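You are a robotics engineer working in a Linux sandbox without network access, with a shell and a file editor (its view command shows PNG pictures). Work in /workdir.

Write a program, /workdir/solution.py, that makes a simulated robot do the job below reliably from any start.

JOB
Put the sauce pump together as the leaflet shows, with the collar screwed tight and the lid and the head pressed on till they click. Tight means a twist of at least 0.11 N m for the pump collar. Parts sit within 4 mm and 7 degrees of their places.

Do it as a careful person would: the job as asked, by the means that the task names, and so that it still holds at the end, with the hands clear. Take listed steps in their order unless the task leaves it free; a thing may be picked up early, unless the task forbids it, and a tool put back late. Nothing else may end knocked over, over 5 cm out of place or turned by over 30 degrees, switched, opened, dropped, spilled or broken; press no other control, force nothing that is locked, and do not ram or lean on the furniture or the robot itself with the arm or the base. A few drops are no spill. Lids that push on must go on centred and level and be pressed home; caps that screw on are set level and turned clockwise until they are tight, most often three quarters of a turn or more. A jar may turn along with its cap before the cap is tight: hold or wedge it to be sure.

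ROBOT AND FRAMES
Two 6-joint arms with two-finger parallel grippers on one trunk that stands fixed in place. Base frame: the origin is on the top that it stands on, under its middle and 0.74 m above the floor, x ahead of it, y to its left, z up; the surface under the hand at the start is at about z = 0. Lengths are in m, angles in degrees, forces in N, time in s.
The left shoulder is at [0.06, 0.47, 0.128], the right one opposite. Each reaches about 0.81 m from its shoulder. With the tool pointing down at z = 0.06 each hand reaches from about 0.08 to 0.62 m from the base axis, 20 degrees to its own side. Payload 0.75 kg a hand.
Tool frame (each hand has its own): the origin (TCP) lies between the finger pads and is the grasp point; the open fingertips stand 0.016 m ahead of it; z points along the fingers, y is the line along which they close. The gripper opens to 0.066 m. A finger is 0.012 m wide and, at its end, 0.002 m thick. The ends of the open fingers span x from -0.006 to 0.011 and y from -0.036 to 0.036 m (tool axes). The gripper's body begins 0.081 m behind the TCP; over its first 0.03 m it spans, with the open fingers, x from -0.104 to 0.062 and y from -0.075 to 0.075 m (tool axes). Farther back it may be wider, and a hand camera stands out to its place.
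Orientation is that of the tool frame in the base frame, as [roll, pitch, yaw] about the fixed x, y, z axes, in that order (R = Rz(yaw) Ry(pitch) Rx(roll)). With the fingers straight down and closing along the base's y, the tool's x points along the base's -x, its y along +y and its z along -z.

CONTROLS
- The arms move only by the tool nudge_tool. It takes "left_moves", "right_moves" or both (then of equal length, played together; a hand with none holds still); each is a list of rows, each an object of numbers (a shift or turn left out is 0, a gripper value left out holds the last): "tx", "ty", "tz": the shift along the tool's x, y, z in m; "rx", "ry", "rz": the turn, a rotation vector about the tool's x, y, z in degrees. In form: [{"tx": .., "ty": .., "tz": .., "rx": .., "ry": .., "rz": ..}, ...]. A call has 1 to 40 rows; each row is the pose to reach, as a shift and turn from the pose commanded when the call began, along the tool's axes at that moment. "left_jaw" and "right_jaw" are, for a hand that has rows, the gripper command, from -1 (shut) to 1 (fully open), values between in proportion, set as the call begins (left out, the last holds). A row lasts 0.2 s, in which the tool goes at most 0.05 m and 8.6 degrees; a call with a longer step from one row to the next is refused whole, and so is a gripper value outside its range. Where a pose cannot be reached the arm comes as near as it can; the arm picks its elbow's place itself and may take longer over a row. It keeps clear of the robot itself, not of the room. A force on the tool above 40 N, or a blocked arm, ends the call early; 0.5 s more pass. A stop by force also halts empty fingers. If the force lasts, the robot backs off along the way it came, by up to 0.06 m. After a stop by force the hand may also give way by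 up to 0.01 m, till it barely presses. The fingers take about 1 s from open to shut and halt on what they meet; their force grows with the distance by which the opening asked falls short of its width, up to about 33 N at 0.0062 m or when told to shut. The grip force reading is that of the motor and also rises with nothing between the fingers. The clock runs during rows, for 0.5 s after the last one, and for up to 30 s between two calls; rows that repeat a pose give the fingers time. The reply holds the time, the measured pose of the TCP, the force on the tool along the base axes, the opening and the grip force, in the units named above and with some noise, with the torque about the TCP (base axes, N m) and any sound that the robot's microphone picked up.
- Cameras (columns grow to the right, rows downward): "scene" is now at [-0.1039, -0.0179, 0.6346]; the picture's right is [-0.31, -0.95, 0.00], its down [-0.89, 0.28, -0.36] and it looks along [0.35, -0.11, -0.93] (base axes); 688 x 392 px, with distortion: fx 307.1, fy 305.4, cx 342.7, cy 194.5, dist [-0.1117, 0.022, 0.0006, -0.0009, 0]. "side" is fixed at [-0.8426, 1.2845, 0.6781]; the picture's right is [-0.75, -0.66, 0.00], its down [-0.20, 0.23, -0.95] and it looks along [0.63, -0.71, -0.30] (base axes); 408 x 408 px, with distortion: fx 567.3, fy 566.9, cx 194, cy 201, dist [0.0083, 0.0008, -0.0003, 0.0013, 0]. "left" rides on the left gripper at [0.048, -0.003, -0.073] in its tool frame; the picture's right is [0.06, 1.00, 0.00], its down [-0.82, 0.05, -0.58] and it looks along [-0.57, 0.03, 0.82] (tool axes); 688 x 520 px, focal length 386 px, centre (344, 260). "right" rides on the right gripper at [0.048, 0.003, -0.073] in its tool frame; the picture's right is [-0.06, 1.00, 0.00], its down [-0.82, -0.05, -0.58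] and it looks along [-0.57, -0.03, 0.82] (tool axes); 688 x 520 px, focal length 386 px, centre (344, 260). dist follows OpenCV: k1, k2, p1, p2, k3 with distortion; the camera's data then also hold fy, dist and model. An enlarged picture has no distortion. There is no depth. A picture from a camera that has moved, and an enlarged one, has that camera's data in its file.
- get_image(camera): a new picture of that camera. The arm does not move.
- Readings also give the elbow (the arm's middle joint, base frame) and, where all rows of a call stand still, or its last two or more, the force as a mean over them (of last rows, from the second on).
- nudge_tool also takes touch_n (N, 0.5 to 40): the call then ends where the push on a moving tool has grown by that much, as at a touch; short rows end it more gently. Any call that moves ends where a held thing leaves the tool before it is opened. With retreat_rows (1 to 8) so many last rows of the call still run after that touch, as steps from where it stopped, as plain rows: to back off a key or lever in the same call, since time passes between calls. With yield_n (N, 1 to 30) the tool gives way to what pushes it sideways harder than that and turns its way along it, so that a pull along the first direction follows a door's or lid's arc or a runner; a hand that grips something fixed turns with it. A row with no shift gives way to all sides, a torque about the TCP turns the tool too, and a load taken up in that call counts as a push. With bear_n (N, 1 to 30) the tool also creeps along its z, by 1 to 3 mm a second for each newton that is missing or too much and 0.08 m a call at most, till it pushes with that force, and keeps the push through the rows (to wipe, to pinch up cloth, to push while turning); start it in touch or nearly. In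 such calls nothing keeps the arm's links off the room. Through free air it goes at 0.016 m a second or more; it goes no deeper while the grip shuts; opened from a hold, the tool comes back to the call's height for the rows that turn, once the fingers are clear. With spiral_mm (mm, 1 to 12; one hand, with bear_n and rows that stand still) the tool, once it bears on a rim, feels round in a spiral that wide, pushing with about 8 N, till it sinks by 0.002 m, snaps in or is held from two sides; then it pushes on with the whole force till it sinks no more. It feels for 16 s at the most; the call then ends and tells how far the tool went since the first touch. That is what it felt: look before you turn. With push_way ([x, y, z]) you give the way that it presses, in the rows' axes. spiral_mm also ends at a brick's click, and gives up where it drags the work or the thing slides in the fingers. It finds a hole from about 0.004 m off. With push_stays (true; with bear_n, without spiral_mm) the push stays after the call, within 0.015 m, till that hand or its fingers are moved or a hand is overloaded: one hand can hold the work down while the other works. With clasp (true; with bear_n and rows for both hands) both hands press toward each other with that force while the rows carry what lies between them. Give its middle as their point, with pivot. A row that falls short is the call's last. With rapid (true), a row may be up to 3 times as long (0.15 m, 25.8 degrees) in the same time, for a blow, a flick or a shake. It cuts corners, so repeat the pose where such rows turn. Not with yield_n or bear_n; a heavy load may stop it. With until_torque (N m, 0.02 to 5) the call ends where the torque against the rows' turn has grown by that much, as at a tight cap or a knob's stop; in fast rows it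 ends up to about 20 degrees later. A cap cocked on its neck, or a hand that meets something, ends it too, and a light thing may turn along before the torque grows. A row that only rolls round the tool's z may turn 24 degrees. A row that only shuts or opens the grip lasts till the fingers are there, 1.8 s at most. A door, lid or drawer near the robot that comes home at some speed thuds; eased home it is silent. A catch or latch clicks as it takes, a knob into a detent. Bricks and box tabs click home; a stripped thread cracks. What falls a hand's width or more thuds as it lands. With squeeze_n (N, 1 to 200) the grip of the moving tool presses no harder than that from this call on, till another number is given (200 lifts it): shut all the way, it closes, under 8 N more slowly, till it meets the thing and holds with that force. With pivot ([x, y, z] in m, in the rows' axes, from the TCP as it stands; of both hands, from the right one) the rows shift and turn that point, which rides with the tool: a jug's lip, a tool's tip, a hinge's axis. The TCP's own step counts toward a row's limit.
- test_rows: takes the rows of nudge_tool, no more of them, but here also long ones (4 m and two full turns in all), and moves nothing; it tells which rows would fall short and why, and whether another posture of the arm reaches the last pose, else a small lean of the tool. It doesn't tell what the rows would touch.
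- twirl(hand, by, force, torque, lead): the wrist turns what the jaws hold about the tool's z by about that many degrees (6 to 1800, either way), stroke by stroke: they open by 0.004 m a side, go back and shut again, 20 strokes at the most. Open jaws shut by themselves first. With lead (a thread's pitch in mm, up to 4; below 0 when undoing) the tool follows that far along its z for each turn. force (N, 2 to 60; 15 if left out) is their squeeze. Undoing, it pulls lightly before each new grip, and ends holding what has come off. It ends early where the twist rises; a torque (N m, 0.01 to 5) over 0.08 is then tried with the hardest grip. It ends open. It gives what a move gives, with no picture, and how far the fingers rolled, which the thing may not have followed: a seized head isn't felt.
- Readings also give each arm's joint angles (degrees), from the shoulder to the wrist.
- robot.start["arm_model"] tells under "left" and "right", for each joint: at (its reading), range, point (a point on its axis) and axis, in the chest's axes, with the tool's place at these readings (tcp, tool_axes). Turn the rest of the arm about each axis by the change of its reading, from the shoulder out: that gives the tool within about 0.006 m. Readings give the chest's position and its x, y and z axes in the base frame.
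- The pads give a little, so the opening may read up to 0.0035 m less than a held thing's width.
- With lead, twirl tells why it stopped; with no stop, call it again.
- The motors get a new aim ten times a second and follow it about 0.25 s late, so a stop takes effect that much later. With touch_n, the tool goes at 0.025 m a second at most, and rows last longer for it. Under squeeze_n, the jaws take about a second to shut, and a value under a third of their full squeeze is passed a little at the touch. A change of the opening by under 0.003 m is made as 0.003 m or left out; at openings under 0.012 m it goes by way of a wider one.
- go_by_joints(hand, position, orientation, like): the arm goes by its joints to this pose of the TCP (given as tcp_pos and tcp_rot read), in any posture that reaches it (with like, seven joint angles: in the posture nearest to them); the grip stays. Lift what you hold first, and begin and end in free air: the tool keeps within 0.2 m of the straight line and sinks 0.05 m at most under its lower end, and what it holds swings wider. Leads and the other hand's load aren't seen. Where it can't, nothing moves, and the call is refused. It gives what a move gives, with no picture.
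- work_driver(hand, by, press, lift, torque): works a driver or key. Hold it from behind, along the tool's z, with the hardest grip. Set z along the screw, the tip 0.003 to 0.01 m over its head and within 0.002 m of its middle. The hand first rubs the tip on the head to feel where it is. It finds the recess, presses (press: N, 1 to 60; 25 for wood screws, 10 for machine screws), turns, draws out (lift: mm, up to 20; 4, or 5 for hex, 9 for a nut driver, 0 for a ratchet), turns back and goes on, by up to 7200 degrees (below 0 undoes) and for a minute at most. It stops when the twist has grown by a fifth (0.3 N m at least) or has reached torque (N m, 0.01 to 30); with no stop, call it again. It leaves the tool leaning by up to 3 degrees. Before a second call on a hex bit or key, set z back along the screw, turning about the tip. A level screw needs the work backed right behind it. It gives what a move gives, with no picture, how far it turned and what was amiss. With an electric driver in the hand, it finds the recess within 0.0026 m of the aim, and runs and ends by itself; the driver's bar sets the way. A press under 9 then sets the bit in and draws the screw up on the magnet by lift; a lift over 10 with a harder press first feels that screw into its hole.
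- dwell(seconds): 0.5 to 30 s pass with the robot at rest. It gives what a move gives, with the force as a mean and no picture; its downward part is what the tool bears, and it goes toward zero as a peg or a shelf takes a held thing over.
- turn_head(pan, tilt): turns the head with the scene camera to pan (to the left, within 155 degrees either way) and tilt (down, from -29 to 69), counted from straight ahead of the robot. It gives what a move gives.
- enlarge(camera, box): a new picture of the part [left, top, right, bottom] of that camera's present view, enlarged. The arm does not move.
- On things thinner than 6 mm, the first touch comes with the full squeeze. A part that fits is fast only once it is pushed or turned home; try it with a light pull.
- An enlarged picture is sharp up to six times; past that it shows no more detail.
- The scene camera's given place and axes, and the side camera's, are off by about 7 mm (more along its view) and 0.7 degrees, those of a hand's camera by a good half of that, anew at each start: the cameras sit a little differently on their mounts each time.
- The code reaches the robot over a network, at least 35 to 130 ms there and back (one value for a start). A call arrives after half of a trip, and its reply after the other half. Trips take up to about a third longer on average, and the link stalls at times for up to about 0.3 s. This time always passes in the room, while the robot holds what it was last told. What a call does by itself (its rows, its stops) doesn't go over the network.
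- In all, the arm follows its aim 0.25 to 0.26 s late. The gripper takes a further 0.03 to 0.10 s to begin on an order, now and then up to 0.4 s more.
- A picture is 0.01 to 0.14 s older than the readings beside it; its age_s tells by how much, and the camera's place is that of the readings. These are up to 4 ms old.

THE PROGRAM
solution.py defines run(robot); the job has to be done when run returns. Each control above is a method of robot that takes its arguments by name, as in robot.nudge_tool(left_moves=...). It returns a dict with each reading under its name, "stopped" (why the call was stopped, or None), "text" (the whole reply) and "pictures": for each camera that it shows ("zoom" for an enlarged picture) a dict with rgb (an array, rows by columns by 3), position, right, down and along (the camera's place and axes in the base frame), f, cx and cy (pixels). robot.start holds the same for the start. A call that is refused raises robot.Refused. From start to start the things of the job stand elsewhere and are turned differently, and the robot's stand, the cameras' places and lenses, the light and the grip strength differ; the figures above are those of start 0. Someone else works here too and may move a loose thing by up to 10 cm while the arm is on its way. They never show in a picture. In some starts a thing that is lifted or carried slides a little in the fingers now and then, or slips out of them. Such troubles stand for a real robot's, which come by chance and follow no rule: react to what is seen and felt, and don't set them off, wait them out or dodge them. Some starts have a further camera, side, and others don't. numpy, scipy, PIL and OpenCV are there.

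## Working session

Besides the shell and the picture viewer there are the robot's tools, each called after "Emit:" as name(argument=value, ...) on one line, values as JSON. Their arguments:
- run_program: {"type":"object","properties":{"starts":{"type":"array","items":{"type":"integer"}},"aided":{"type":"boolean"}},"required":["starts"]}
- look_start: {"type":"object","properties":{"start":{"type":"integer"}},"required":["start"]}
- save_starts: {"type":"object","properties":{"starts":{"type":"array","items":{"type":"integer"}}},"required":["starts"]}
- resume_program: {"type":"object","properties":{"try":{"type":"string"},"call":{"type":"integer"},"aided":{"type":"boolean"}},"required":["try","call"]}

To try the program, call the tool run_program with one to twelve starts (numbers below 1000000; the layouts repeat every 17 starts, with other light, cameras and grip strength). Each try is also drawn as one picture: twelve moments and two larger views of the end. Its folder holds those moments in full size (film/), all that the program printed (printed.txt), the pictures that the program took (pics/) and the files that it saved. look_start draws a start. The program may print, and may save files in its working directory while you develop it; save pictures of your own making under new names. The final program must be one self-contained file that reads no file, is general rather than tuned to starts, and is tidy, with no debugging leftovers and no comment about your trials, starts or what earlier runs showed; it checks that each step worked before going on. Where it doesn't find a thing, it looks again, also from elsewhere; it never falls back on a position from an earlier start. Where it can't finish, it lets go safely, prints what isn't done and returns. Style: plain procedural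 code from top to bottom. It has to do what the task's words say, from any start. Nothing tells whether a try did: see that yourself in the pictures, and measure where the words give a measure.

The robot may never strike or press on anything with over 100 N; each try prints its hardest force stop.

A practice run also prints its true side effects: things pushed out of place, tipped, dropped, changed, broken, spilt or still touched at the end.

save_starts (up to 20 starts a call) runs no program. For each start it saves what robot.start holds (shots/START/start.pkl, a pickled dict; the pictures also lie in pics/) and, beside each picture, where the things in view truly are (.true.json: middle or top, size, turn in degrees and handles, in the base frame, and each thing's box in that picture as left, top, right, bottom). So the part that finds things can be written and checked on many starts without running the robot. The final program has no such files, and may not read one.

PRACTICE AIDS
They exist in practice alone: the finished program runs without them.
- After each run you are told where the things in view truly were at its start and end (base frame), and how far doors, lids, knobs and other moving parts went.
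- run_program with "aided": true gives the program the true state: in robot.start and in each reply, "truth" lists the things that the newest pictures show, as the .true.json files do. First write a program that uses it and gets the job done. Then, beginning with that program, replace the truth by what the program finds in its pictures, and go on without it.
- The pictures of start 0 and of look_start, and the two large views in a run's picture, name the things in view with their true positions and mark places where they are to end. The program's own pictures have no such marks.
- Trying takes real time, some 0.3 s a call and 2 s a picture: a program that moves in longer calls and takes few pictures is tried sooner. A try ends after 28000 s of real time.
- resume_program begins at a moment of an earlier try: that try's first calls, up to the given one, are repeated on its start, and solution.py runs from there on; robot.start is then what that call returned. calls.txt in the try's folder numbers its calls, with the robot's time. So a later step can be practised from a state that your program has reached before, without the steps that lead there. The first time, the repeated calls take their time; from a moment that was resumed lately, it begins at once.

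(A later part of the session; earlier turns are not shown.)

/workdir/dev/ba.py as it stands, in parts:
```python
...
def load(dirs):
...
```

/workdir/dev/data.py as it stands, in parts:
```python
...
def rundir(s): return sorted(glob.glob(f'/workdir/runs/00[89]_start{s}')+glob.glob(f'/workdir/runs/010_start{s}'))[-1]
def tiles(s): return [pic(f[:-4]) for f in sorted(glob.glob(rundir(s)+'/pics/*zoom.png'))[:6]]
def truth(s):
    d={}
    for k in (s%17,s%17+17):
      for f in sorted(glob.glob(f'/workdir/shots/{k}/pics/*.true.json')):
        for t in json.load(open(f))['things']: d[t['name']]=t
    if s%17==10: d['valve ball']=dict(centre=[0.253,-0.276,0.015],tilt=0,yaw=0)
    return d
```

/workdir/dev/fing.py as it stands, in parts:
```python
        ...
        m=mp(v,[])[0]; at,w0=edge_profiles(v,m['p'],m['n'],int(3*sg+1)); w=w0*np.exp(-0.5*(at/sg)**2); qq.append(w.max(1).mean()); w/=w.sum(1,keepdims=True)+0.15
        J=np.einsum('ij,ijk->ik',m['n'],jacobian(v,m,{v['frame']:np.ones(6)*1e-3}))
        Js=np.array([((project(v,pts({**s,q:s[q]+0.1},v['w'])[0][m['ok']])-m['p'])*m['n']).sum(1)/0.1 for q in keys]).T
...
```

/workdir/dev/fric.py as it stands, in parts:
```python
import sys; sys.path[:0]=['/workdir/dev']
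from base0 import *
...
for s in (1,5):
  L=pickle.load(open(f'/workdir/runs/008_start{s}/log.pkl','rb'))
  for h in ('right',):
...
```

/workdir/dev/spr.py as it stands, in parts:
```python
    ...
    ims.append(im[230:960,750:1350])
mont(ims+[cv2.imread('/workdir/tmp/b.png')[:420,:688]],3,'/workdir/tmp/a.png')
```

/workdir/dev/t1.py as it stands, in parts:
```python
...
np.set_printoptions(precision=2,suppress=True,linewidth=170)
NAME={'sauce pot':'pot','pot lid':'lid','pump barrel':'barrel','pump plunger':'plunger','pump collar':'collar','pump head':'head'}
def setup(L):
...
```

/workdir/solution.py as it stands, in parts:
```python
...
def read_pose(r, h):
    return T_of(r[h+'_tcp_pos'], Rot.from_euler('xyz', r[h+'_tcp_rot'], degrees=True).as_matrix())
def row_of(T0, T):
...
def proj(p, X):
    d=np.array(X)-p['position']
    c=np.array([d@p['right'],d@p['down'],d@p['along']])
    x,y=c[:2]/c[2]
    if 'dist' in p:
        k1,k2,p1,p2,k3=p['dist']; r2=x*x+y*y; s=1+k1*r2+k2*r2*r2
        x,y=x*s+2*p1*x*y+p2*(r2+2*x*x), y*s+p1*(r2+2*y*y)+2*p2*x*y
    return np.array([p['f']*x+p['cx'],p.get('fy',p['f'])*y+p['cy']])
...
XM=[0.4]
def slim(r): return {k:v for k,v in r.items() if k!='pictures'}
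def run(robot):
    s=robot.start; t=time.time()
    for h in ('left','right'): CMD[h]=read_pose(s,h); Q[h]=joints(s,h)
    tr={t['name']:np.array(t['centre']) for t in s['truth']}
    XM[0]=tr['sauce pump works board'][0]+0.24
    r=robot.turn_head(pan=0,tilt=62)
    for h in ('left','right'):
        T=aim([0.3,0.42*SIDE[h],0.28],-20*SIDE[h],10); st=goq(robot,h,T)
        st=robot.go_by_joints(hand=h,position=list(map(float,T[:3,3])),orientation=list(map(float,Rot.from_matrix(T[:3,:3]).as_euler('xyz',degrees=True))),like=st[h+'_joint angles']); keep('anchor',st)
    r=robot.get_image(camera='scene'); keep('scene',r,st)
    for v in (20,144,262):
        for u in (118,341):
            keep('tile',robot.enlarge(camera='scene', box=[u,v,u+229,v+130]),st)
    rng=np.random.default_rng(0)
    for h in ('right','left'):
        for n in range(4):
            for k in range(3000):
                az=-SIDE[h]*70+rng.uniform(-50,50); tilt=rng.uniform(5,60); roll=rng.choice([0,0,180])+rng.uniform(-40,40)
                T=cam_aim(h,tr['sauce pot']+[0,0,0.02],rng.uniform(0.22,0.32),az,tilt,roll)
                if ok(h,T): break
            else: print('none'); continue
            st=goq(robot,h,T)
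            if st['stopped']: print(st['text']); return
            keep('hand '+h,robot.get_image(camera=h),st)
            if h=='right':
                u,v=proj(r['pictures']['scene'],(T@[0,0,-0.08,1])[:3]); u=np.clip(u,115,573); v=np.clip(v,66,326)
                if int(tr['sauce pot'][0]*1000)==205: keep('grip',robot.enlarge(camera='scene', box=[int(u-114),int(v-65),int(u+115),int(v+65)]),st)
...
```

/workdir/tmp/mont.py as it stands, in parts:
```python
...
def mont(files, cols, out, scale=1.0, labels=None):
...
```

View /workdir/tmp/a.png

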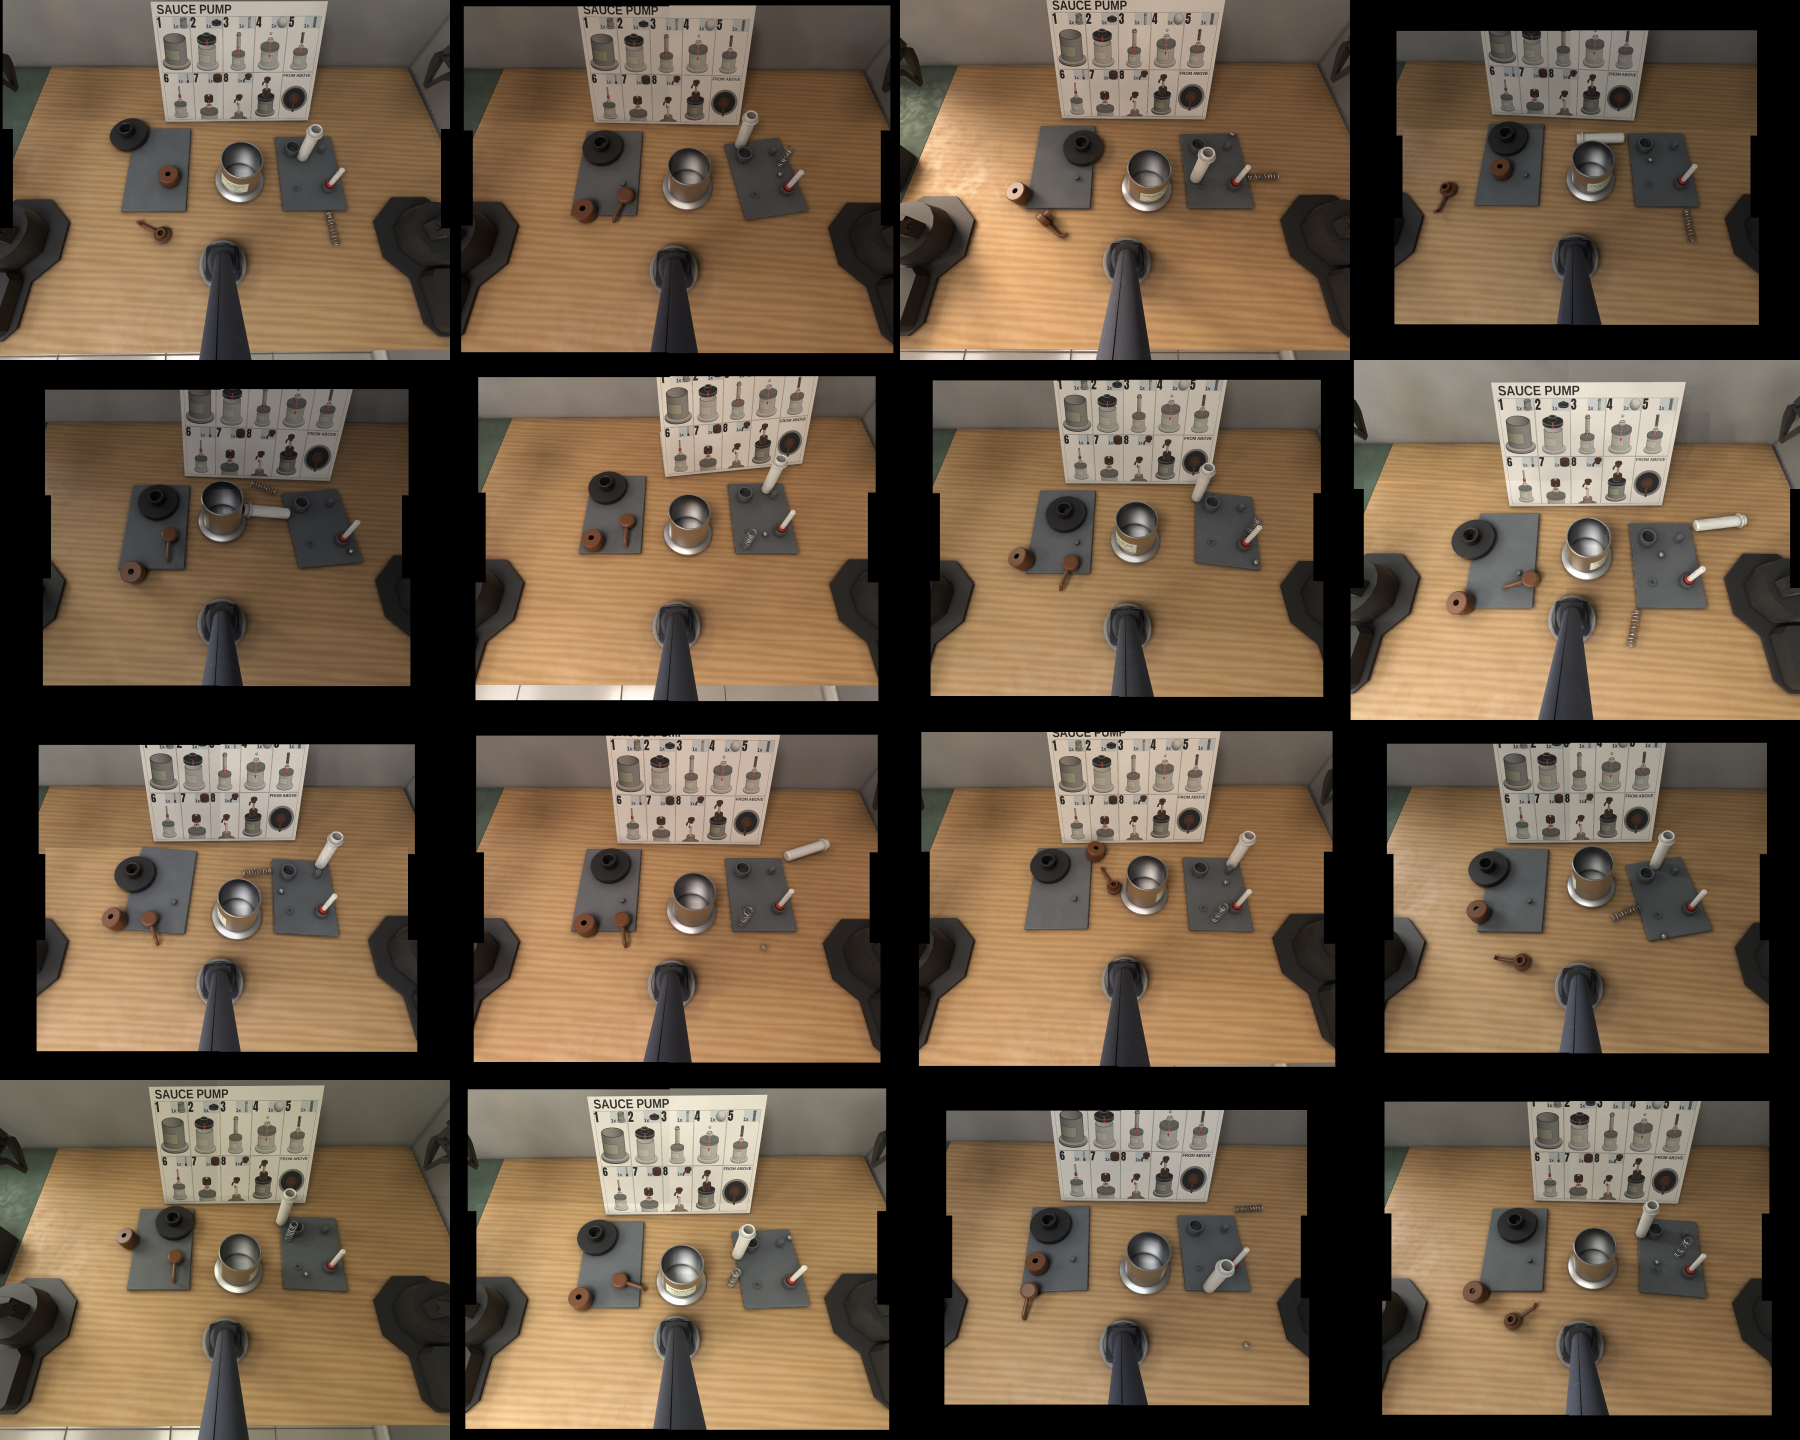

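```bash
mkdir -p /workdir/src; cd /workdir; cat > src/00_head.py <<'EOF'
"""Puts the sauce pump together: lid, barrel, ball, spring, plunger, collar, head.

Every thing has a shape model whose edges are fitted to the pictures. The fitted poses give the grasps,
the obstacles for the arms and the corrections with which a held part is lined up with its place.
Lengths are in metres and angles in radians, except in tables marked mm or degrees.
"""
import cv2
import numpy as np
from numpy.linalg import inv, norm
from scipy.sparse.csgraph import dijkstra
from scipy.spatial.distance import cdist
from scipy.spatial.transform import Rotation

MM = 0.001
DEG = np.pi / 180
UP = np.array([0.0, 0.0, 1.0])
RNG = np.random.default_rng(0)


class Setback(Exception):
    """A step did not work out and has to be begun again."""


EOF
cat > src/10_geometry.py <<'EOF'
# ---------------------------------------------------------------- poses

FRAMES = {}  # name -> (name of the parent or None, pose in the parent)


def pose(place=(0, 0, 0), axes=np.eye(3)):
    place, axes = np.asarray(place, float), np.asarray(axes, float)
    T = np.zeros(np.broadcast_shapes(place.shape[:-1], axes.shape[:-2]) + (4, 4))
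    T[..., :3, :3], T[..., :3, 3], T[..., 3, 3] = axes, place, 1
    return T


def spin(axis, angle):
    """Rotations about the x (0), y (1) or z (2) axis."""
    R = np.zeros(np.shape(angle) + (3, 3))
    i, j = (axis + 1) % 3, (axis + 2) % 3
    R[..., axis, axis] = 1
    R[..., i, i] = R[..., j, j] = np.cos(angle)
    R[..., j, i], R[..., i, j] = np.sin(angle), -np.sin(angle)
    return R


def apply(T, points):
    points = np.asarray(points, float)
    return points @ np.swapaxes(T[..., :3, :3], -1, -2) + (T[..., None, :3, 3] if points.ndim > 1 else T[..., :3, 3])


def unit(v):
    return v / (norm(v, axis=-1, keepdims=True) + 1e-12)


def shifted(T, twist):
    return pose(T[:3, 3] + twist[:3], Rotation.from_rotvec(twist[3:]).as_matrix() @ T[:3, :3])


def twist_between(A, B):
    return np.r_[B[:3, 3] - A[:3, 3], Rotation.from_matrix(B[:3, :3] @ A[:3, :3].T).as_rotvec()]


def lean(T):
    return np.arccos(np.clip(T[2, 2], -1, 1))


def grid(*axes):
    return [a.ravel() for a in np.meshgrid(*axes, indexing='ij')]


def world(name):
    parent, T = FRAMES[name]
    return T if parent is None else world(parent) @ T


def put(name, T, parent=None):
    FRAMES[name] = parent, T if parent is None else inv(world(parent)) @ T


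def ancestry(name):
    return [] if name is None else [name] + ancestry(FRAMES[name][0])


# ---------------------------------------------------------------- shapes

def turned(*profile, at=(0, 0, 0)):
    """A solid of revolution from its outline in (radius, height), in mm."""
    return np.array(at) * MM, np.array(profile) * MM


def cup(outer, inner, height, at):
    return turned((0, 0), (outer, 0), (outer, height), (inner, height), (inner, 0.5), (0, 0.5), at=at)


def peg(radius, height, at):
    return turned((0, 0), (radius, 0), (radius, height - 1), (radius - 1, height), (0, height), at=at)


SOLIDS = {
    'pot': [turned((0, 0), (62.1, 0), (62.1, 12), (48, 18), (48, 118), (45, 118), (45, 18.6), (0, 18.6))],
    'lid': [turned((15, 14), (49, 14), (49, 0), (52.5, 0), (52.5, 18.4), (20, 18.4), (20, 40), (17, 40), (15, 38),
                   (15, 14))],
    'barrel': [turned((0, 0), (12, 0), (14.5, 2.6), (14.5, 115.7), (19.5, 115.7), (19.5, 118.6), (14.5, 118.6),
                      (14.5, 130), (12, 130), (11, 128), (11, 12), (0, 12))],
    'ball': [turned(*[(6.5 * np.sin(a), -6.5 * np.cos(a)) for a in np.linspace(0, np.pi, 7)])],
    'spring': [turned((0, 0), (10.2, 0), (10.2, 75), (0, 75))],
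    'plunger': [turned((0, 0), (8.8, 0), (10.7, 1.9), (10.7, 20.1), (8.8, 22), (6, 22), (6, 98.6), (4.6, 100),
                       (0, 100))],
    'collar': [turned((6.75, 32), (20.5, 32), (20.5, 0), (24.8, 0), (24.8, 34), (22.8, 36), (6.75, 36), (6.75, 32))],
    'head': [turned((0, 14), (6.5, 14), (6.5, 0), (10.8, 0), (10.8, 15.8), (19, 15.8), (19, 28), (15, 31), (0, 31))],
    'works board': [cup(19, 15.5, 25, (50, 45, 8)), peg(7, 25, (50, -40, 8)), cup(9, 5, 3, (-50, 40, 8)),
                    cup(16, 12, 16, (-50, -40, 8))],
    'cap board': [peg(5.5, 10, (-45, -42, 8))],
    'pole': [turned((0, -20), (56, -20), (56, 30), (36, 60), (36, 540), (0, 540))],
    'left base': [turned((0, 0), (112, 0), (112, 25), (75, 40), (75, 150), (0, 150))],
    'right base': [turned((0, 0), (112, 0), (112, 25), (75, 40), (75, 150), (0, 150))],
}
BOXES = {  # lowest and highest corner
    'works board': np.array([(-80, -110, 0), (80, 110, 8)]) * MM,
    'cap board': np.array([(-80, -125, 0), (80, 125, 8)]) * MM,
    'leaflet': np.array([(0, -210, 0), (2, 210, 297)]) * MM,
}
FIXED = ('pole', 'left base', 'right base')
SHAPES = list({**SOLIDS, **BOXES})
SPOUT = np.c_[np.interp(np.arange(11), [0, 8, 10], [21, 57.6, 63.9]), np.zeros(11),
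              np.interp(np.arange(11), [0, 8, 10], [21.9, 20.9, 9])] * MM
SPOUT_RADIUS = 4.4 * MM
COIL = np.linspace(-5.5, 5.5, 11 * 14)
HELIX = np.c_[9.45 * np.cos(2 * np.pi * COIL), 9.45 * np.sin(2 * np.pi * COIL),
              np.interp(COIL, [-5.5, -4.5, 4.5, 5.5], [1.1, 2.6, 72.4, 73.9])] * MM


def skin(name):
    """Points that cover the outside of a thing."""
    if name in BOXES:
        return np.c_[tuple(grid(*[np.linspace(a, b, 2 + int((b - a) / 0.04)) for a, b in BOXES[name].T]))]
    points = [SPOUT] if name == 'head' else []
    at, profile = SOLIDS[name][0]
    for a, b in zip(profile, profile[1:]):
        for r, z in np.linspace(a, b, 2 + int(norm(b - a) / 0.02)) if b[1] > a[1] else ():
            angle = np.linspace(0, 2 * np.pi, 6 + int(r / 0.004), endpoint=False)
            points.append(np.c_[r * np.cos(angle), r * np.sin(angle), np.full(len(angle), z)])
    return np.vstack(points)


SKIN = {name: skin(name) for name in SHAPES}
MIDDLE = {name: (SKIN[name].min(0) + SKIN[name].max(0)) / 2 for name in SHAPES}
SIZE = {name: norm(SKIN[name] - MIDDLE[name], axis=1).max() for name in SHAPES}


def present(skip=()):
    return [name for name in SHAPES if name in FRAMES and name not in skip]


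def solid_distance(profile, P):
    """Signed distance of points from a solid of revolution."""
    a, d = profile[:-1], np.diff(profile, axis=0)
    r, z = np.hypot(P[:, :1], P[:, 1:2]) - a[:, 0], P[:, 2:] - a[:, 1]
    t = np.clip((r * d[:, 0] + z * d[:, 1]) / (d * d).sum(1), 0, 1)
    crossed = ((z >= 0) != (z >= d[:, 1])) & (r < z * d[:, 0] / (d[:, 1] + 1e-12))
    return np.hypot(r - t * d[:, 0], z - t * d[:, 1]).min(1) * (1 - 2 * (crossed.sum(1) % 2))


def thing_distance(name, P):
    """Signed distance of points from a thing, both in its own frame; the slab of a board is left out."""
    distance = np.full(len(P), 1.0)
    for at, profile in SOLIDS.get(name, ()):
        distance = np.minimum(distance, solid_distance(profile, P - at))
    if name == 'head':
        distance = np.minimum(distance, cdist(P, SPOUT).min(1) - SPOUT_RADIUS)
    return box_distance(BOXES[name], P) if name == 'leaflet' else distance


def box_distance(box, P):
    out = np.maximum(box[0] - P, P - box[1])
    return norm(out.clip(0), axis=-1) + out.max(-1).clip(None, 0)


def floor_distance(P):
    """Distance of points from the table and the boards on it."""
    distance = P[..., 2]
    for name in {'works board', 'cap board'} & set(FRAMES):
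        distance = np.minimum(distance, box_distance(BOXES[name], apply(inv(world(name)), P)))
    return distance


def solid_hides(profile, P, eye):
    (r0, z0), (r1, z1) = profile[:-1].T, profile[1:].T
    flat, d = np.abs(z1 - z0) < 1e-6, eye - P
    with np.errstate(all='ignore'):
        t = (z0 - P[:, 2:]) / d[:, 2:]
        r = np.hypot(P[:, :1] + t * d[:, :1], P[:, 1:2] + t * d[:, 1:2])
        hit = flat & (t > 1e-4) & (t < 1) & ((r - r0) * (r - r1) < 0)
        slope = (r1 - r0) / (z1 - z0)
        m, n = r0 + slope * (P[:, 2:] - z0), slope * d[:, 2:]
        a, b, c = ((u[:, :2] * v[:, :2]).sum(1, keepdims=True) - w for u, v, w in
                   ((d, d, n * n), (P, d, m * n), (P, P, m * m)))
        for sign in (1, -1):
            t = (sign * np.sqrt(b * b - a * c) - b) / a
            z = P[:, 2:] + t * d[:, 2:]
            hit |= ~flat & (t > 1e-4) & (t < 1) & ((z - z0) * (z - z1) < 0)
    return hit.any(1)


def box_hides(box, P, eye):
    t = (box[:, None] - P) / (eye - P + 1e-12)
    return t.min(0).max(1).clip(0) < t.max(0).min(1).clip(None, 1)


def line_distance(centres, P, eye):
    """Distance of each centre (last axis) from the lines between the points and the eye."""
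    d, c = P - eye, centres - eye
    length2, dot = (d * d).sum(-1)[..., None], d @ np.swapaxes(c, -1, -2)
    t = np.clip(dot / length2, 0, 1)
    return np.sqrt(np.abs((c * c).sum(-1)[..., None, :] - 2 * t * dot + t * t * length2))


def hidden(P, eye, skip=()):
    """Which points a thing or an arm hides from the eye."""
    out = np.zeros(len(P), bool)
    for name in present(skip):
        T = world(name)
        near = ~out & (line_distance(apply(T, MIDDLE[name][None]), P, eye)[:, 0] < SIZE[name] + 0.005)
        if near.any():
            local, source = apply(inv(T), P[near]), apply(inv(T), eye)
            hits = [solid_hides(profile, local - at, source - at) for at, profile in SOLIDS.get(name, ())]
            if name in BOXES:
                hits.append(box_hides(BOXES[name], local, source))
            if name == 'head':
                hits.append((line_distance(SPOUT, local, source) < SPOUT_RADIUS).any(1))
            out[near] = np.any(hits, 0)
    for hand in set(ARMS) - set(skip):
        centres, radii = arm_spheres(hand, ARMS[hand]['q'], ARMS[hand]['width'], world(hand))
        radii = np.where(norm(centres - eye, axis=1) < radii + 0.012, 0, radii + 0.0015)
        out[~out] = (line_distance(centres, P[~out], eye) < radii).any(1)
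    return out


EOF
cat > src/20_arm.py <<'EOF'
# ---------------------------------------------------------------- arm model

SIDE = {'left': 1, 'right': -1}
OTHER = {'left': 'right', 'right': 'left'}
LOWEST = np.array([-150, -60, 8, -168, 20, -168]) * DEG
HIGHEST = np.array([150, 66, 165, 168, 122, 168]) * DEG
FULL_WIDTH = 0.066
ARMS = {}  # hand -> joints, opening, and what is known of the errors of its readings


def finger_spheres():
    rows = []
    for z, radius, count in ((13.5, 2.3, 3), (9.5, 2.3, 3), (5, 2.7, 3), (0, 3.2, 3), (-5.5, 3.7, 3), (-12, 4.5, 3),
                             (-19, 5.4, 3), (-27, 6.5, 3), (-36, 8, 3), (-47, 11, 2), (-66, 17, 2)):
        back = min(15.7 - z, 70)
        rows += [(x, radius, z, radius) for x in np.linspace(radius - 1.5 - 0.17 * back, 9.5 + 0.22 * back - radius, count)]
    return np.array(rows) * MM


FINGER = finger_spheres()
PALM = np.array([(x, y, -91, 22) for x in (-12, 12) for y in (-58, -29, 0, 29, 58)] +
                [(-80, 0, -116, 32), (-45, 0, -115, 20), (51, 0, -76, 15), (0, 0, -125, 36), (0, 0, -162, 36)]) * MM
FINGER_COUNT = 2 * len(FINGER)


def links(hand, q):
    """The bend of the upper arm, the elbow, the wrist and the pose of the tool."""
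    upper = spin(2, q[..., 0]) @ spin(1, q[..., 1])
    lower = upper @ spin(1, q[..., 2])
    axes = lower @ spin(2, q[..., 3]) @ spin(1, q[..., 4]) @ spin(2, q[..., 5])
    bend = [0.06, 0.47 * SIDE[hand], 0.128] + 0.3 * upper[..., 2]
    elbow = bend + 0.06 * upper[..., 0]
    wrist = elbow + 0.3 * lower[..., 2]
    return bend, elbow, wrist, pose(wrist + 0.2 * axes[..., 2], axes)


def forward(hand, q):
    return links(hand, np.asarray(q))[3]


def inverse(hand, T):
    """The joints for poses of the tool, with the elbow up and the wrist unflipped; NaN out of reach."""
    d = T[..., :3, 3] - 0.2 * T[..., :3, 2] - [0.06, 0.47 * SIDE[hand], 0.128]
    span, upper = norm(d, axis=-1), np.hypot(0.06, 0.3)
    waist, slope = np.arctan2(d[..., 1], d[..., 0]), np.arccos(d[..., 2] / span)
    with np.errstate(invalid='ignore'):
        shoulder = slope - np.arccos((upper ** 2 + span ** 2 - 0.09) / (2 * upper * span)) - np.arctan2(0.06, 0.3)
        forearm = slope + np.arccos((0.09 + span ** 2 - upper ** 2) / (0.6 * span))
    M = np.swapaxes(spin(2, waist) @ spin(1, forearm), -1, -2) @ T[..., :3, :3]
    return np.stack([waist, shoulder, forearm - shoulder, np.arctan2(M[..., 1, 2], M[..., 0, 2]),
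                     np.arccos(M[..., 2, 2].clip(-1, 1)), np.arctan2(M[..., 2, 1], -M[..., 2, 0])], -1)


def jacobian(hand, q):
    T = forward(hand, q)
    return np.array([twist_between(T, forward(hand, q + 1e-6 * e)) for e in np.eye(6)]).T / 1e-6


def joint_margin(q):
    return np.nan_to_num(np.minimum(q - LOWEST, HIGHEST - q), nan=-1).min(-1)


def arm_spheres(hand, q, width, tool=None):
    """Centres and radii of spheres that fill the fingers, the palm and the links, in that order."""
    bend, elbow, wrist, T = links(hand, q)
    finger = FINGER + [0, width / 2, 0, 0]
    own = np.vstack([finger, finger * [1, -1, 1, 1], PALM])
    forearm = [elbow + t * (wrist - elbow) for t in np.linspace(0, 1, 7)]
    centres = np.concatenate([apply(T if tool is None else tool, own[:, :3]), np.stack(forearm + [bend], -2)], -2)
    return centres, np.r_[own[:, 3], np.full(7, 0.045), 0.03]


EOF
cat > src/30_vision.py <<'EOF'
# ---------------------------------------------------------------- fitting shapes to pictures

FINGER_LINES = np.array([[(9.28, 33, 15.6), (-0.8, 33, 15.68)], [(-0.8, 33, 15.68), (-10.2, 33, -40)],
                         [(9.28, 33, 15.6), (19.16, 33, -25)], [(9.28, 34.3, 15.6), (19.5, 44.84, -25)]]) * MM


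def solid_edges(at, profile, eye, step):
    eye, steps = eye - at, np.diff(profile, axis=0)
    normals = unit(steps[:, ::-1] * [1, -1])
    rows = []
    for i, (r, z) in enumerate(profile[:-1]):
        if r > 0:
            angle = np.linspace(0, 2 * np.pi, max(8, int(2 * np.pi * r / step)), endpoint=False)
            n = unit(normals[i] + normals[i - 1])
            rows.append(np.broadcast_arrays(angle, r, 0, z, 0, 1, 0, n[0], 0, n[1]))
        n, count = normals[i], int(norm(steps[i] * [1, norm(eye[:2]) / norm(eye)]) / step)
        cosine = (n @ profile[i] - n[1] * eye[2]) / (n[0] * norm(eye[:2]) + 1e-9)
        if n[0] > 0.2 and abs(cosine) < 1 and count:
            t = (np.arange(count) + 0.5) / count
            for sign in (1, -1):
                angle = np.arctan2(eye[1], eye[0]) + sign * np.arccos(cosine)
                rows.append(np.broadcast_arrays(angle, r + t * steps[i, 0], 0, z + t * steps[i, 1],
                                                steps[i, 0], 0, steps[i, 1], n[0], 0, n[1]))
    rows = np.hstack(rows).T
    out = rows[:, 1:].reshape(-1, 3, 3) @ spin(2, -rows[:, 0])
    out[:, 0] += at
    return out


def wire_edges(line, radius, eye):
    middle, along = (line[1:] + line[:-1]) / 2, np.diff(line, axis=0)
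    side = unit(np.cross(along, eye - middle))
    return np.vstack([np.stack([middle + s * radius * side, along, 3 * s * side], 1) for s in (1, -1)])


def line_edges(lines, middle, step):
    rows = []
    for a, b in lines:
        points = np.linspace(a, b, int(norm(b - a) / step) + 2)[1:-1]
        rows.append(np.stack(np.broadcast_arrays(points, b - a, np.sign((a + b) / 2 - middle)), 1))
    return np.vstack(rows)


def edges(name, eye, step):
    """Place, direction and outward normal of points on the creases and the silhouette of a thing."""
    if name in SIDE:
        return line_edges(np.vstack([FINGER_LINES, FINGER_LINES * [1, -1, 1]]), 0, step)
    if name == 'spring':
        return wire_edges(HELIX, 0.7 * MM, eye)
    if name == 'ball':
        u = unit(np.cross(eye, (0.3, 0.5, 0.1)))
        v, angle = np.cross(unit(eye), u), np.linspace(0, 2 * np.pi, 48, endpoint=False)[:, None]
        out = np.cos(angle) * u + np.sin(angle) * v
        return np.stack([6.5 * MM * out, np.cross(eye, out), out], 1)
    rows = [solid_edges(at, profile, eye, step) for at, profile in SOLIDS.get(name, ())]
    if name == 'head':
        rows.append(wire_edges(np.linspace(SPOUT[:-1], SPOUT[1:], 3, False, axis=1).reshape(-1, 3), SPOUT_RADIUS, eye))
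    if name in BOXES:
        corners = np.c_[tuple(grid(*BOXES[name].T))]
        lines = [(corners[i], corners[i | bit]) for i in range(8) for bit in (1, 2, 4) if not i & bit]
        rows.append(line_edges(lines, BOXES[name].mean(0), 2 * step))
    return np.vstack(rows)


def make_view(rgb, f, centre, camera):
    smooth = cv2.GaussianBlur(16 * np.sqrt(rgb.astype(np.float32) + 6), (0, 0), 1.0)
    gx, gy = (cv2.Sobel(smooth, cv2.CV_32F, dx, 1 - dx, ksize=1, scale=0.5) for dx in (1, 0))
    xx, xy, yy = (cv2.transform(a * b, np.ones((1, 3))) for a, b in ((gx, gx), (gx, gy), (gy, gy)))
    power = xx + yy
    floor = 14 * max(1.0, float(np.median(power[::4, ::4])))
    way = (cv2.phase(xx - yy, 2 * xy) * (24 / np.pi)).astype(np.uint8) % 48
    return dict(rgb=rgb, f=f, centre=np.array(centre) - 0.5, camera=camera, smooth=smooth, way=way,
                strength=power / (power + floor), size=np.array(rgb.shape[1::-1]))


def view_of(picture, camera):
    return make_view(picture['rgb'], picture['f'], (picture['cx'], picture['cy']), camera)


def project(view, P):
    local = apply(inv(world(view['camera'])), P)
    return view['f'] * local[..., :2] / local[..., 2:].clip(0.01) + view['centre']


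def unproject(view, pixels, height):
    """Where the rays through the pixels come down to a height."""
    T = world(view['camera'])
    rays = np.c_[(pixels - view['centre']) / view['f'], np.ones(len(pixels))] @ T[:3, :3].T
    return T[:3, 3] + rays * (height - T[2, 3]) / rays[:, 2:].clip(None, -0.02)


def outline(view, name, spacing=6, alone=False):
    """The edge points of a thing that should show in the view: places, pixels and pixel normals."""
    T, eye = world(name), world(view['camera'])[:3, 3]
    source = apply(inv(T), eye)
    rows = edges(name, source, max(spacing * norm(source) / view['f'], 0.001)) @ T[:3, :3].T
    P = rows[:, 0] + T[:3, 3]
    pixels = project(view, P)
    shown = np.all((pixels > 3) & (pixels < view['size'] - 4), 1)
    if name not in SIDE:
        skip = (set(FRAMES) - {name} if alone else set()) | {'spring', 'ball'}
        shown[shown] = ~hidden((P + 0.0003 * rows[:, 2])[shown], eye, skip)
    along = unit(project(view, P + 1e-4 * unit(rows[:, 1])) - pixels)
    return P[shown], pixels[shown], along[shown, ::-1] * [1, -1]


def sensitivity(view, name, P, free):
    """How the pixels of points on a thing move when the free frames move by their doubt."""
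    T = world(view['camera'])
    local = apply(inv(T), P)
    A = view['f'] / local[:, 2:, None] * (T[:3, :2].T - local[:, :2, None] / local[:, 2:, None] * T[:3, 2])
    blocks = []
    for frame, doubt in free.items():
        sign = (frame in ancestry(name)) - (frame in ancestry(view['camera']))
        blocks.append(sign * doubt * np.dstack([A, np.cross((P - world(frame)[:3, 3])[:, None], A)]))
    return np.dstack(blocks)


def window(image, corner, size, shrink):
    """A part of an image, shrunk, with zeros where it passes the border."""
    part = cv2.warpAffine(image, np.c_[np.eye(2), -corner], [int(s * shrink) for s in size], flags=cv2.INTER_NEAREST)
    return cv2.resize(part, [int(s) for s in size], interpolation=cv2.INTER_AREA) if shrink > 1 else part


def edge_maps(view, corner, size, shrink):
    """For each of twelve directions, how much edge runs across it in a window of the view."""
    way, strength = (window(view[key], corner, size * shrink, 1) for key in ('way', 'strength'))
    gain = np.cos((np.arange(256) + 0.5) * np.pi / 48 - np.arange(12)[:, None] * np.pi / 12) ** 24 - 0.12
    return [cv2.resize(cv2.LUT(way, g) * strength, [int(s) for s in size], interpolation=cv2.INTER_AREA)
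            for g in gain.astype(np.float32)]


def soften(maps, blur):
    return np.sqrt(np.stack([cv2.GaussianBlur(m, (0, 0), blur) for m in maps]).clip(0) + 0.005)


def direction_of(normals):
    return np.round(np.arctan2(normals[:, 1], normals[:, 0]) * 12 / np.pi).astype(int) % 12


def search(view, pixels, normals, J):
    """The step, in units of doubt, that lays the points best on edges; found from coarse to fine."""
    pick = RNG.permutation(len(pixels))[:200]
    pixels, ways, J = pixels[pick], direction_of(normals[pick]), J[pick].reshape(-1, J.shape[2])
    _, spread, basis = np.linalg.svd(J / np.sqrt(len(pick)), full_matrices=False)
    if spread[0] < 2:
        return np.zeros(J.shape[1])
    spread, basis = spread[spread > 0.5], basis[spread > 0.5]
    corner = (pixels.min(0) - 4 * spread[0] - 8).clip(-8).astype(int)
    size = (np.minimum(pixels.max(0) + 4 * spread[0], view['size']) + 8 - corner).astype(int) // 2
    maps, moves = edge_maps(view, corner, size, 2), (basis @ J.T).astype(np.float32)
    blur = max(1.6, spread[0] / 10)
    steps = RNG.normal(size=(3000, len(spread))) * 1.3 * (spread > blur)
    steps[0] = 0
    while True:
        soft = soften(maps, blur / 2)
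        at = (pixels - corner + 0.5).astype(np.float32) + (steps.astype(np.float32) @ moves).reshape(len(steps), -1, 2)
        column, row = (at / 2).astype(np.int32).clip(0, size - 1).transpose(2, 0, 1)
        score = soft[ways, row, column].mean(1)
        best = steps[np.argsort(0.004 * (steps ** 2).sum(1) - score / score.max())[:30]]
        if blur < 1.5:
            return best[0] @ basis
        jitter = RNG.normal(size=(900, len(spread))) * np.minimum(0.8 * blur / spread, 0.5)
        jitter[::30] = 0
        steps, blur = np.repeat(best, 30, 0) + jitter, 0.65 * blur


def edge_offsets(view, pixels, normals, reach):
    """Offsets of the edges met along each point's normal, and how much each is to be believed."""
    s = np.arange(-reach - 1, reach + 1.25, 0.5)
    strips = []
    for side in (-2, 0, 2):
        at = pixels[:, None] + side * normals[:, None, ::-1] * [1, -1] + s[:, None] * normals[:, None]
        strips.append(cv2.remap(view['smooth'], at.astype(np.float32), None, cv2.INTER_LINEAR, None, cv2.BORDER_REPLICATE))
    mean = sum(strips) / 3
    slope = norm(mean[:, 2:] - mean[:, :-2], axis=2)
    askew = norm(strips[0] - strips[2], axis=2)[:, 2:-2] / 4
    left, middle, right = slope[:, :-2], slope[:, 1:-1], slope[:, 2:]
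    offset = s[2:-2] + 0.25 * np.clip((left - right) / np.minimum(left - 2 * middle + right, -1e-6), -1, 1)
    peak = (middle >= left) & (middle > right) & (middle > 1.2)
    return offset, peak * middle ** 2 / (middle ** 2 + 12 + 6 * askew ** 2)


def model(view, names, free):
    rows = [(name, *outline(view, name)) for name in names]
    return (np.vstack([row[2] for row in rows]), np.vstack([row[3] for row in rows]),
            np.vstack([sensitivity(view, name, P, free) for name, P, _, _ in rows]))


def refine(models, tolerance, pull, information):
    """One round of robust least squares on (view, pixels, normals, sensitivity); gives step, information, matches."""
    found = [edge_offsets(view, pixels, normals, int(3 * tolerance + 1)) for view, pixels, normals, _ in models]
    offset, belief = (np.vstack(column) for column in zip(*found))
    J = np.vstack([np.einsum('ij,ijk->ik', normals, J) for _, _, normals, J in models])
    step = np.zeros(J.shape[1])
    for _ in range(6):
        weight = belief * np.exp(-0.5 * ((offset - (J @ step)[:, None]) / tolerance) ** 2)
        weight /= (weight.sum(1, keepdims=True) + 0.15) * (2 * tolerance) ** 2
        total = information + J.T @ (J * weight.sum(1, keepdims=True))
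        step = np.linalg.solve(total, J.T @ (weight * offset).sum(1) + pull)
    match = (belief * np.exp(-0.5 * ((offset - (J @ step)[:, None]) / 1.2) ** 2)).max(1)
    return step, total, [part.mean() for part in np.split(match, np.cumsum([len(m[1]) for m in models])[:-1])]


def fit(views, groups, doubts):
    """Moves frames till the groups of things lie on their edges in all views.

    doubts gives for each frame that may move how far off it may be, as (mm, degrees) along and about the
    base axes. The result tells for each view and group what share of its edges was found, NaN if it is out of sight.
    """
    free = {name: np.r_[np.broadcast_to(mm, 3) * MM, np.broadcast_to(deg, 3) * DEG] for name, (mm, deg) in doubts.items()}
    start = {name: FRAMES[name] for name in free}

    def move_to(x):
        for name, step in zip(free, x.reshape(-1, 6)):
            FRAMES[name] = start[name]
            put(name, shifted(world(name), step * free[name]), start[name][0])
        return x

    x, information = np.zeros(6 * len(free)), np.eye(6 * len(free))
    quality, pairs = np.full((len(views), len(groups)), np.nan), []
    for i, j in np.ndindex(quality.shape):
        pixels, normals, J = model(views[i], groups[j], free)
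        if len(pixels) < 15:
            continue
        before, root, total = x, np.linalg.cholesky(inv(information)), information
        x, quality[i, j] = move_to(x + root @ search(views[i], pixels, normals, J @ root)), 0
        for tolerance in (2.5, 1.4):
            found = views[i], *model(views[i], groups[j], free)
            if len(found[1]):
                step, total, (quality[i, j],) = refine([found], tolerance, information @ (before - x), information)
                x = move_to(x + step)
        if quality[i, j] > 0.2:
            information, pairs = total, pairs + [(i, j)]
        else:
            x = move_to(before)
    for tolerance in (1.1, 0.7):
        models = {(i, j): (views[i], *model(views[i], groups[j], free)) for i, j in pairs}
        models = {pair: found for pair, found in models.items() if len(found[1])}
        if models:
            step, _, quality[tuple(zip(*models))] = refine(list(models.values()), tolerance, -x, np.eye(len(x)))
            x = move_to(x + step)
    return quality


EOF
cat > build.py <<'EOF'
import glob,sys
s=''.join(open(f).read() for f in sorted(glob.glob('/workdir/src/[0-9]*.py'))).rstrip()+'\n'
open('/workdir/dev/sol.py','w').write(s)
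for a in sys.argv[1:]:
    if a!='final': s+='\n\n'+open(f'/workdir/dev/{a}.py').read()
if len(sys.argv)>1: open('/workdir/solution.py','w').write(s)
EOF
python3 build.py; cat > dev/tools.py <<'EOF'
import sys; sys.path[:0]=['/workdir/dev','/workdir/tmp']
import sol as S; from sol import *; from data import *; from mont import mont
np.set_printoptions(precision=2,suppress=True,linewidth=170)
NAME={'sauce pot':'pot','pot lid':'lid','pump barrel':'barrel','valve ball':'ball','pump spring':'spring','pump plunger':'plunger','pump collar':'collar','pump head':'head','sauce pump works board':'works board','sauce pump cap board':'cap board','sauce pump leaflet':'leaflet'}
def cam_pose(p): return pose(p['position'],Rotation.from_matrix(np.c_[p['right'],p['down'],p['along']]).as_matrix())
def overlay(v,names,scale=1,gain=1):
    im=cv2.resize((255*(v['rgb'][:,:,::-1]/255.)**gain).astype(np.uint8),None,fx=scale,fy=scale,interpolation=cv2.INTER_CUBIC)
    for n in names:
        for p in outline(v,n,8)[1]: cv2.circle(im,tuple(int(a) for a in ((p+0.5)*scale-0.5)*8),8,(0,255,0),-1,cv2.LINE_AA,3)
    return im
def stitch(T):
    f=900; W,H=1500,1200; M=np.zeros((H,W,3),np.uint8)
    for p in T:
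        k=f/p['f']; A=np.array([[k,0,750-k*p['cx']+(k-1)/2],[0,k,560-k*p['cy']+(k-1)/2]])
        cv2.warpAffine(p['rgb'],A,(W,H),M,borderMode=cv2.BORDER_TRANSPARENT)
    return make_view(M,f,(750,560),'scene')
def read_pose(r,h): return pose(r[h+'_tcp_pos'],Rotation.from_euler('xyz',r[h+'_tcp_rot'],degrees=True).as_matrix())
def fixed():
    put('pole',pose((0,0,0),spin(1,-9*DEG)))
    for h in SIDE: put(h+' base',pose((0.06,0.47*SIDE[h],0)))
EOF
cat > dev/t2.py <<'EOF'
from tools import *
import time
s=13; T=tiles(s); tr={NAME[k]:v for k,v in truth(s).items() if k in NAME}
put('scene',cam_pose(T[0])); v=stitch(T); fixed()
for n in ('pot','works board','cap board'): put(n,pose([*tr[n]['centre'][:2],0],spin(2,(tr[n]['yaw']+90)*DEG)))
t=time.time(); print(fit([v],[['pot','works board','cap board']],{'scene':(7,0.7)}),time.time()-t)
c=tr['leaflet']['centre']; put('leaflet',pose([c[0]-0.096,c[1],0],spin(1,27*DEG)))
print(fit([v],[['leaflet']],{'leaflet':((8,8,1),(0,6,2))}),world('leaflet'),np.degrees(lean(world('leaflet'))))
im=overlay(v,present()); cv2.imwrite('/workdir/tmp/a.png',im)
print(unproject(v,np.array([[1330,197.],[1440,400],[150,190],[60,400]]),0))
L=pickle.load(open(rundir(1)+'/log.pkl','rb')); ims=[]
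for e in L:
    if e['tag']=='grip':
        p=e['r']['pictures']['zoom']; put('scene',cam_pose(p)); v=view_of(p,'scene'); q=inverse('right',read_pose(e['r'],'right'))+np.radians([-0.55,0,-0.4,0.15,1.5,-3.4])
        C,R=arm_spheres('right',q,0.066); im=(255*(v['rgb'][:,:,::-1]/255.)**0.6).astype(np.uint8).copy()
        for c,r in zip(C,R): cv2.circle(im,tuple(int(a) for a in project(v,c)),int(r*v['f']/norm(c-world('scene')[:3,3])),(0,255,0),1)
        ims.append(im)
mont(ims,2,'/workdir/tmp/b.png')
EOF
cd dev; python3 t2.py
```

```text
[[0.28]] 0.06666231155395508
[[0.88]] [[ 0.86 -0.01  0.51  0.37]
 [ 0.01  1.    0.   -0.01]
 [-0.51  0.    0.86  0.  ]
 [ 0.    0.    0.    1.  ]] 30.779912989320735
[[ 0.67 -0.6   0.  ]
 [ 0.41 -0.62  0.  ]
 [ 0.69  0.64  0.  ]
 [ 0.41  0.64  0.  ]]Traceback (most recent call last):
  File "/workdir/dev/t2.py", line 14, in <module>
    p=e['r']['pictures']['zoom']; put('scene',cam_pose(p)); v=view_of(p,'scene'); q=inverse('right',read_pose(e['r'],'right'))+np.radians([-0.55,0,-0.4,0.15,1.5,-3.4])
                                                                                                    ~~~~~~~~~^^^^^^^^^^^^^^^^
  File "/workdir/dev/tools.py", line 17, in read_pose
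    def read_pose(r,h): return pose(r[h+'_tcp_pos'],Rotation.from_euler('xyz',r[h+'_tcp_rot'],degrees=True).as_matrix())
                                    ~^^^^^^^^^^^^^^
KeyError: 'right_tcp_pos'
```

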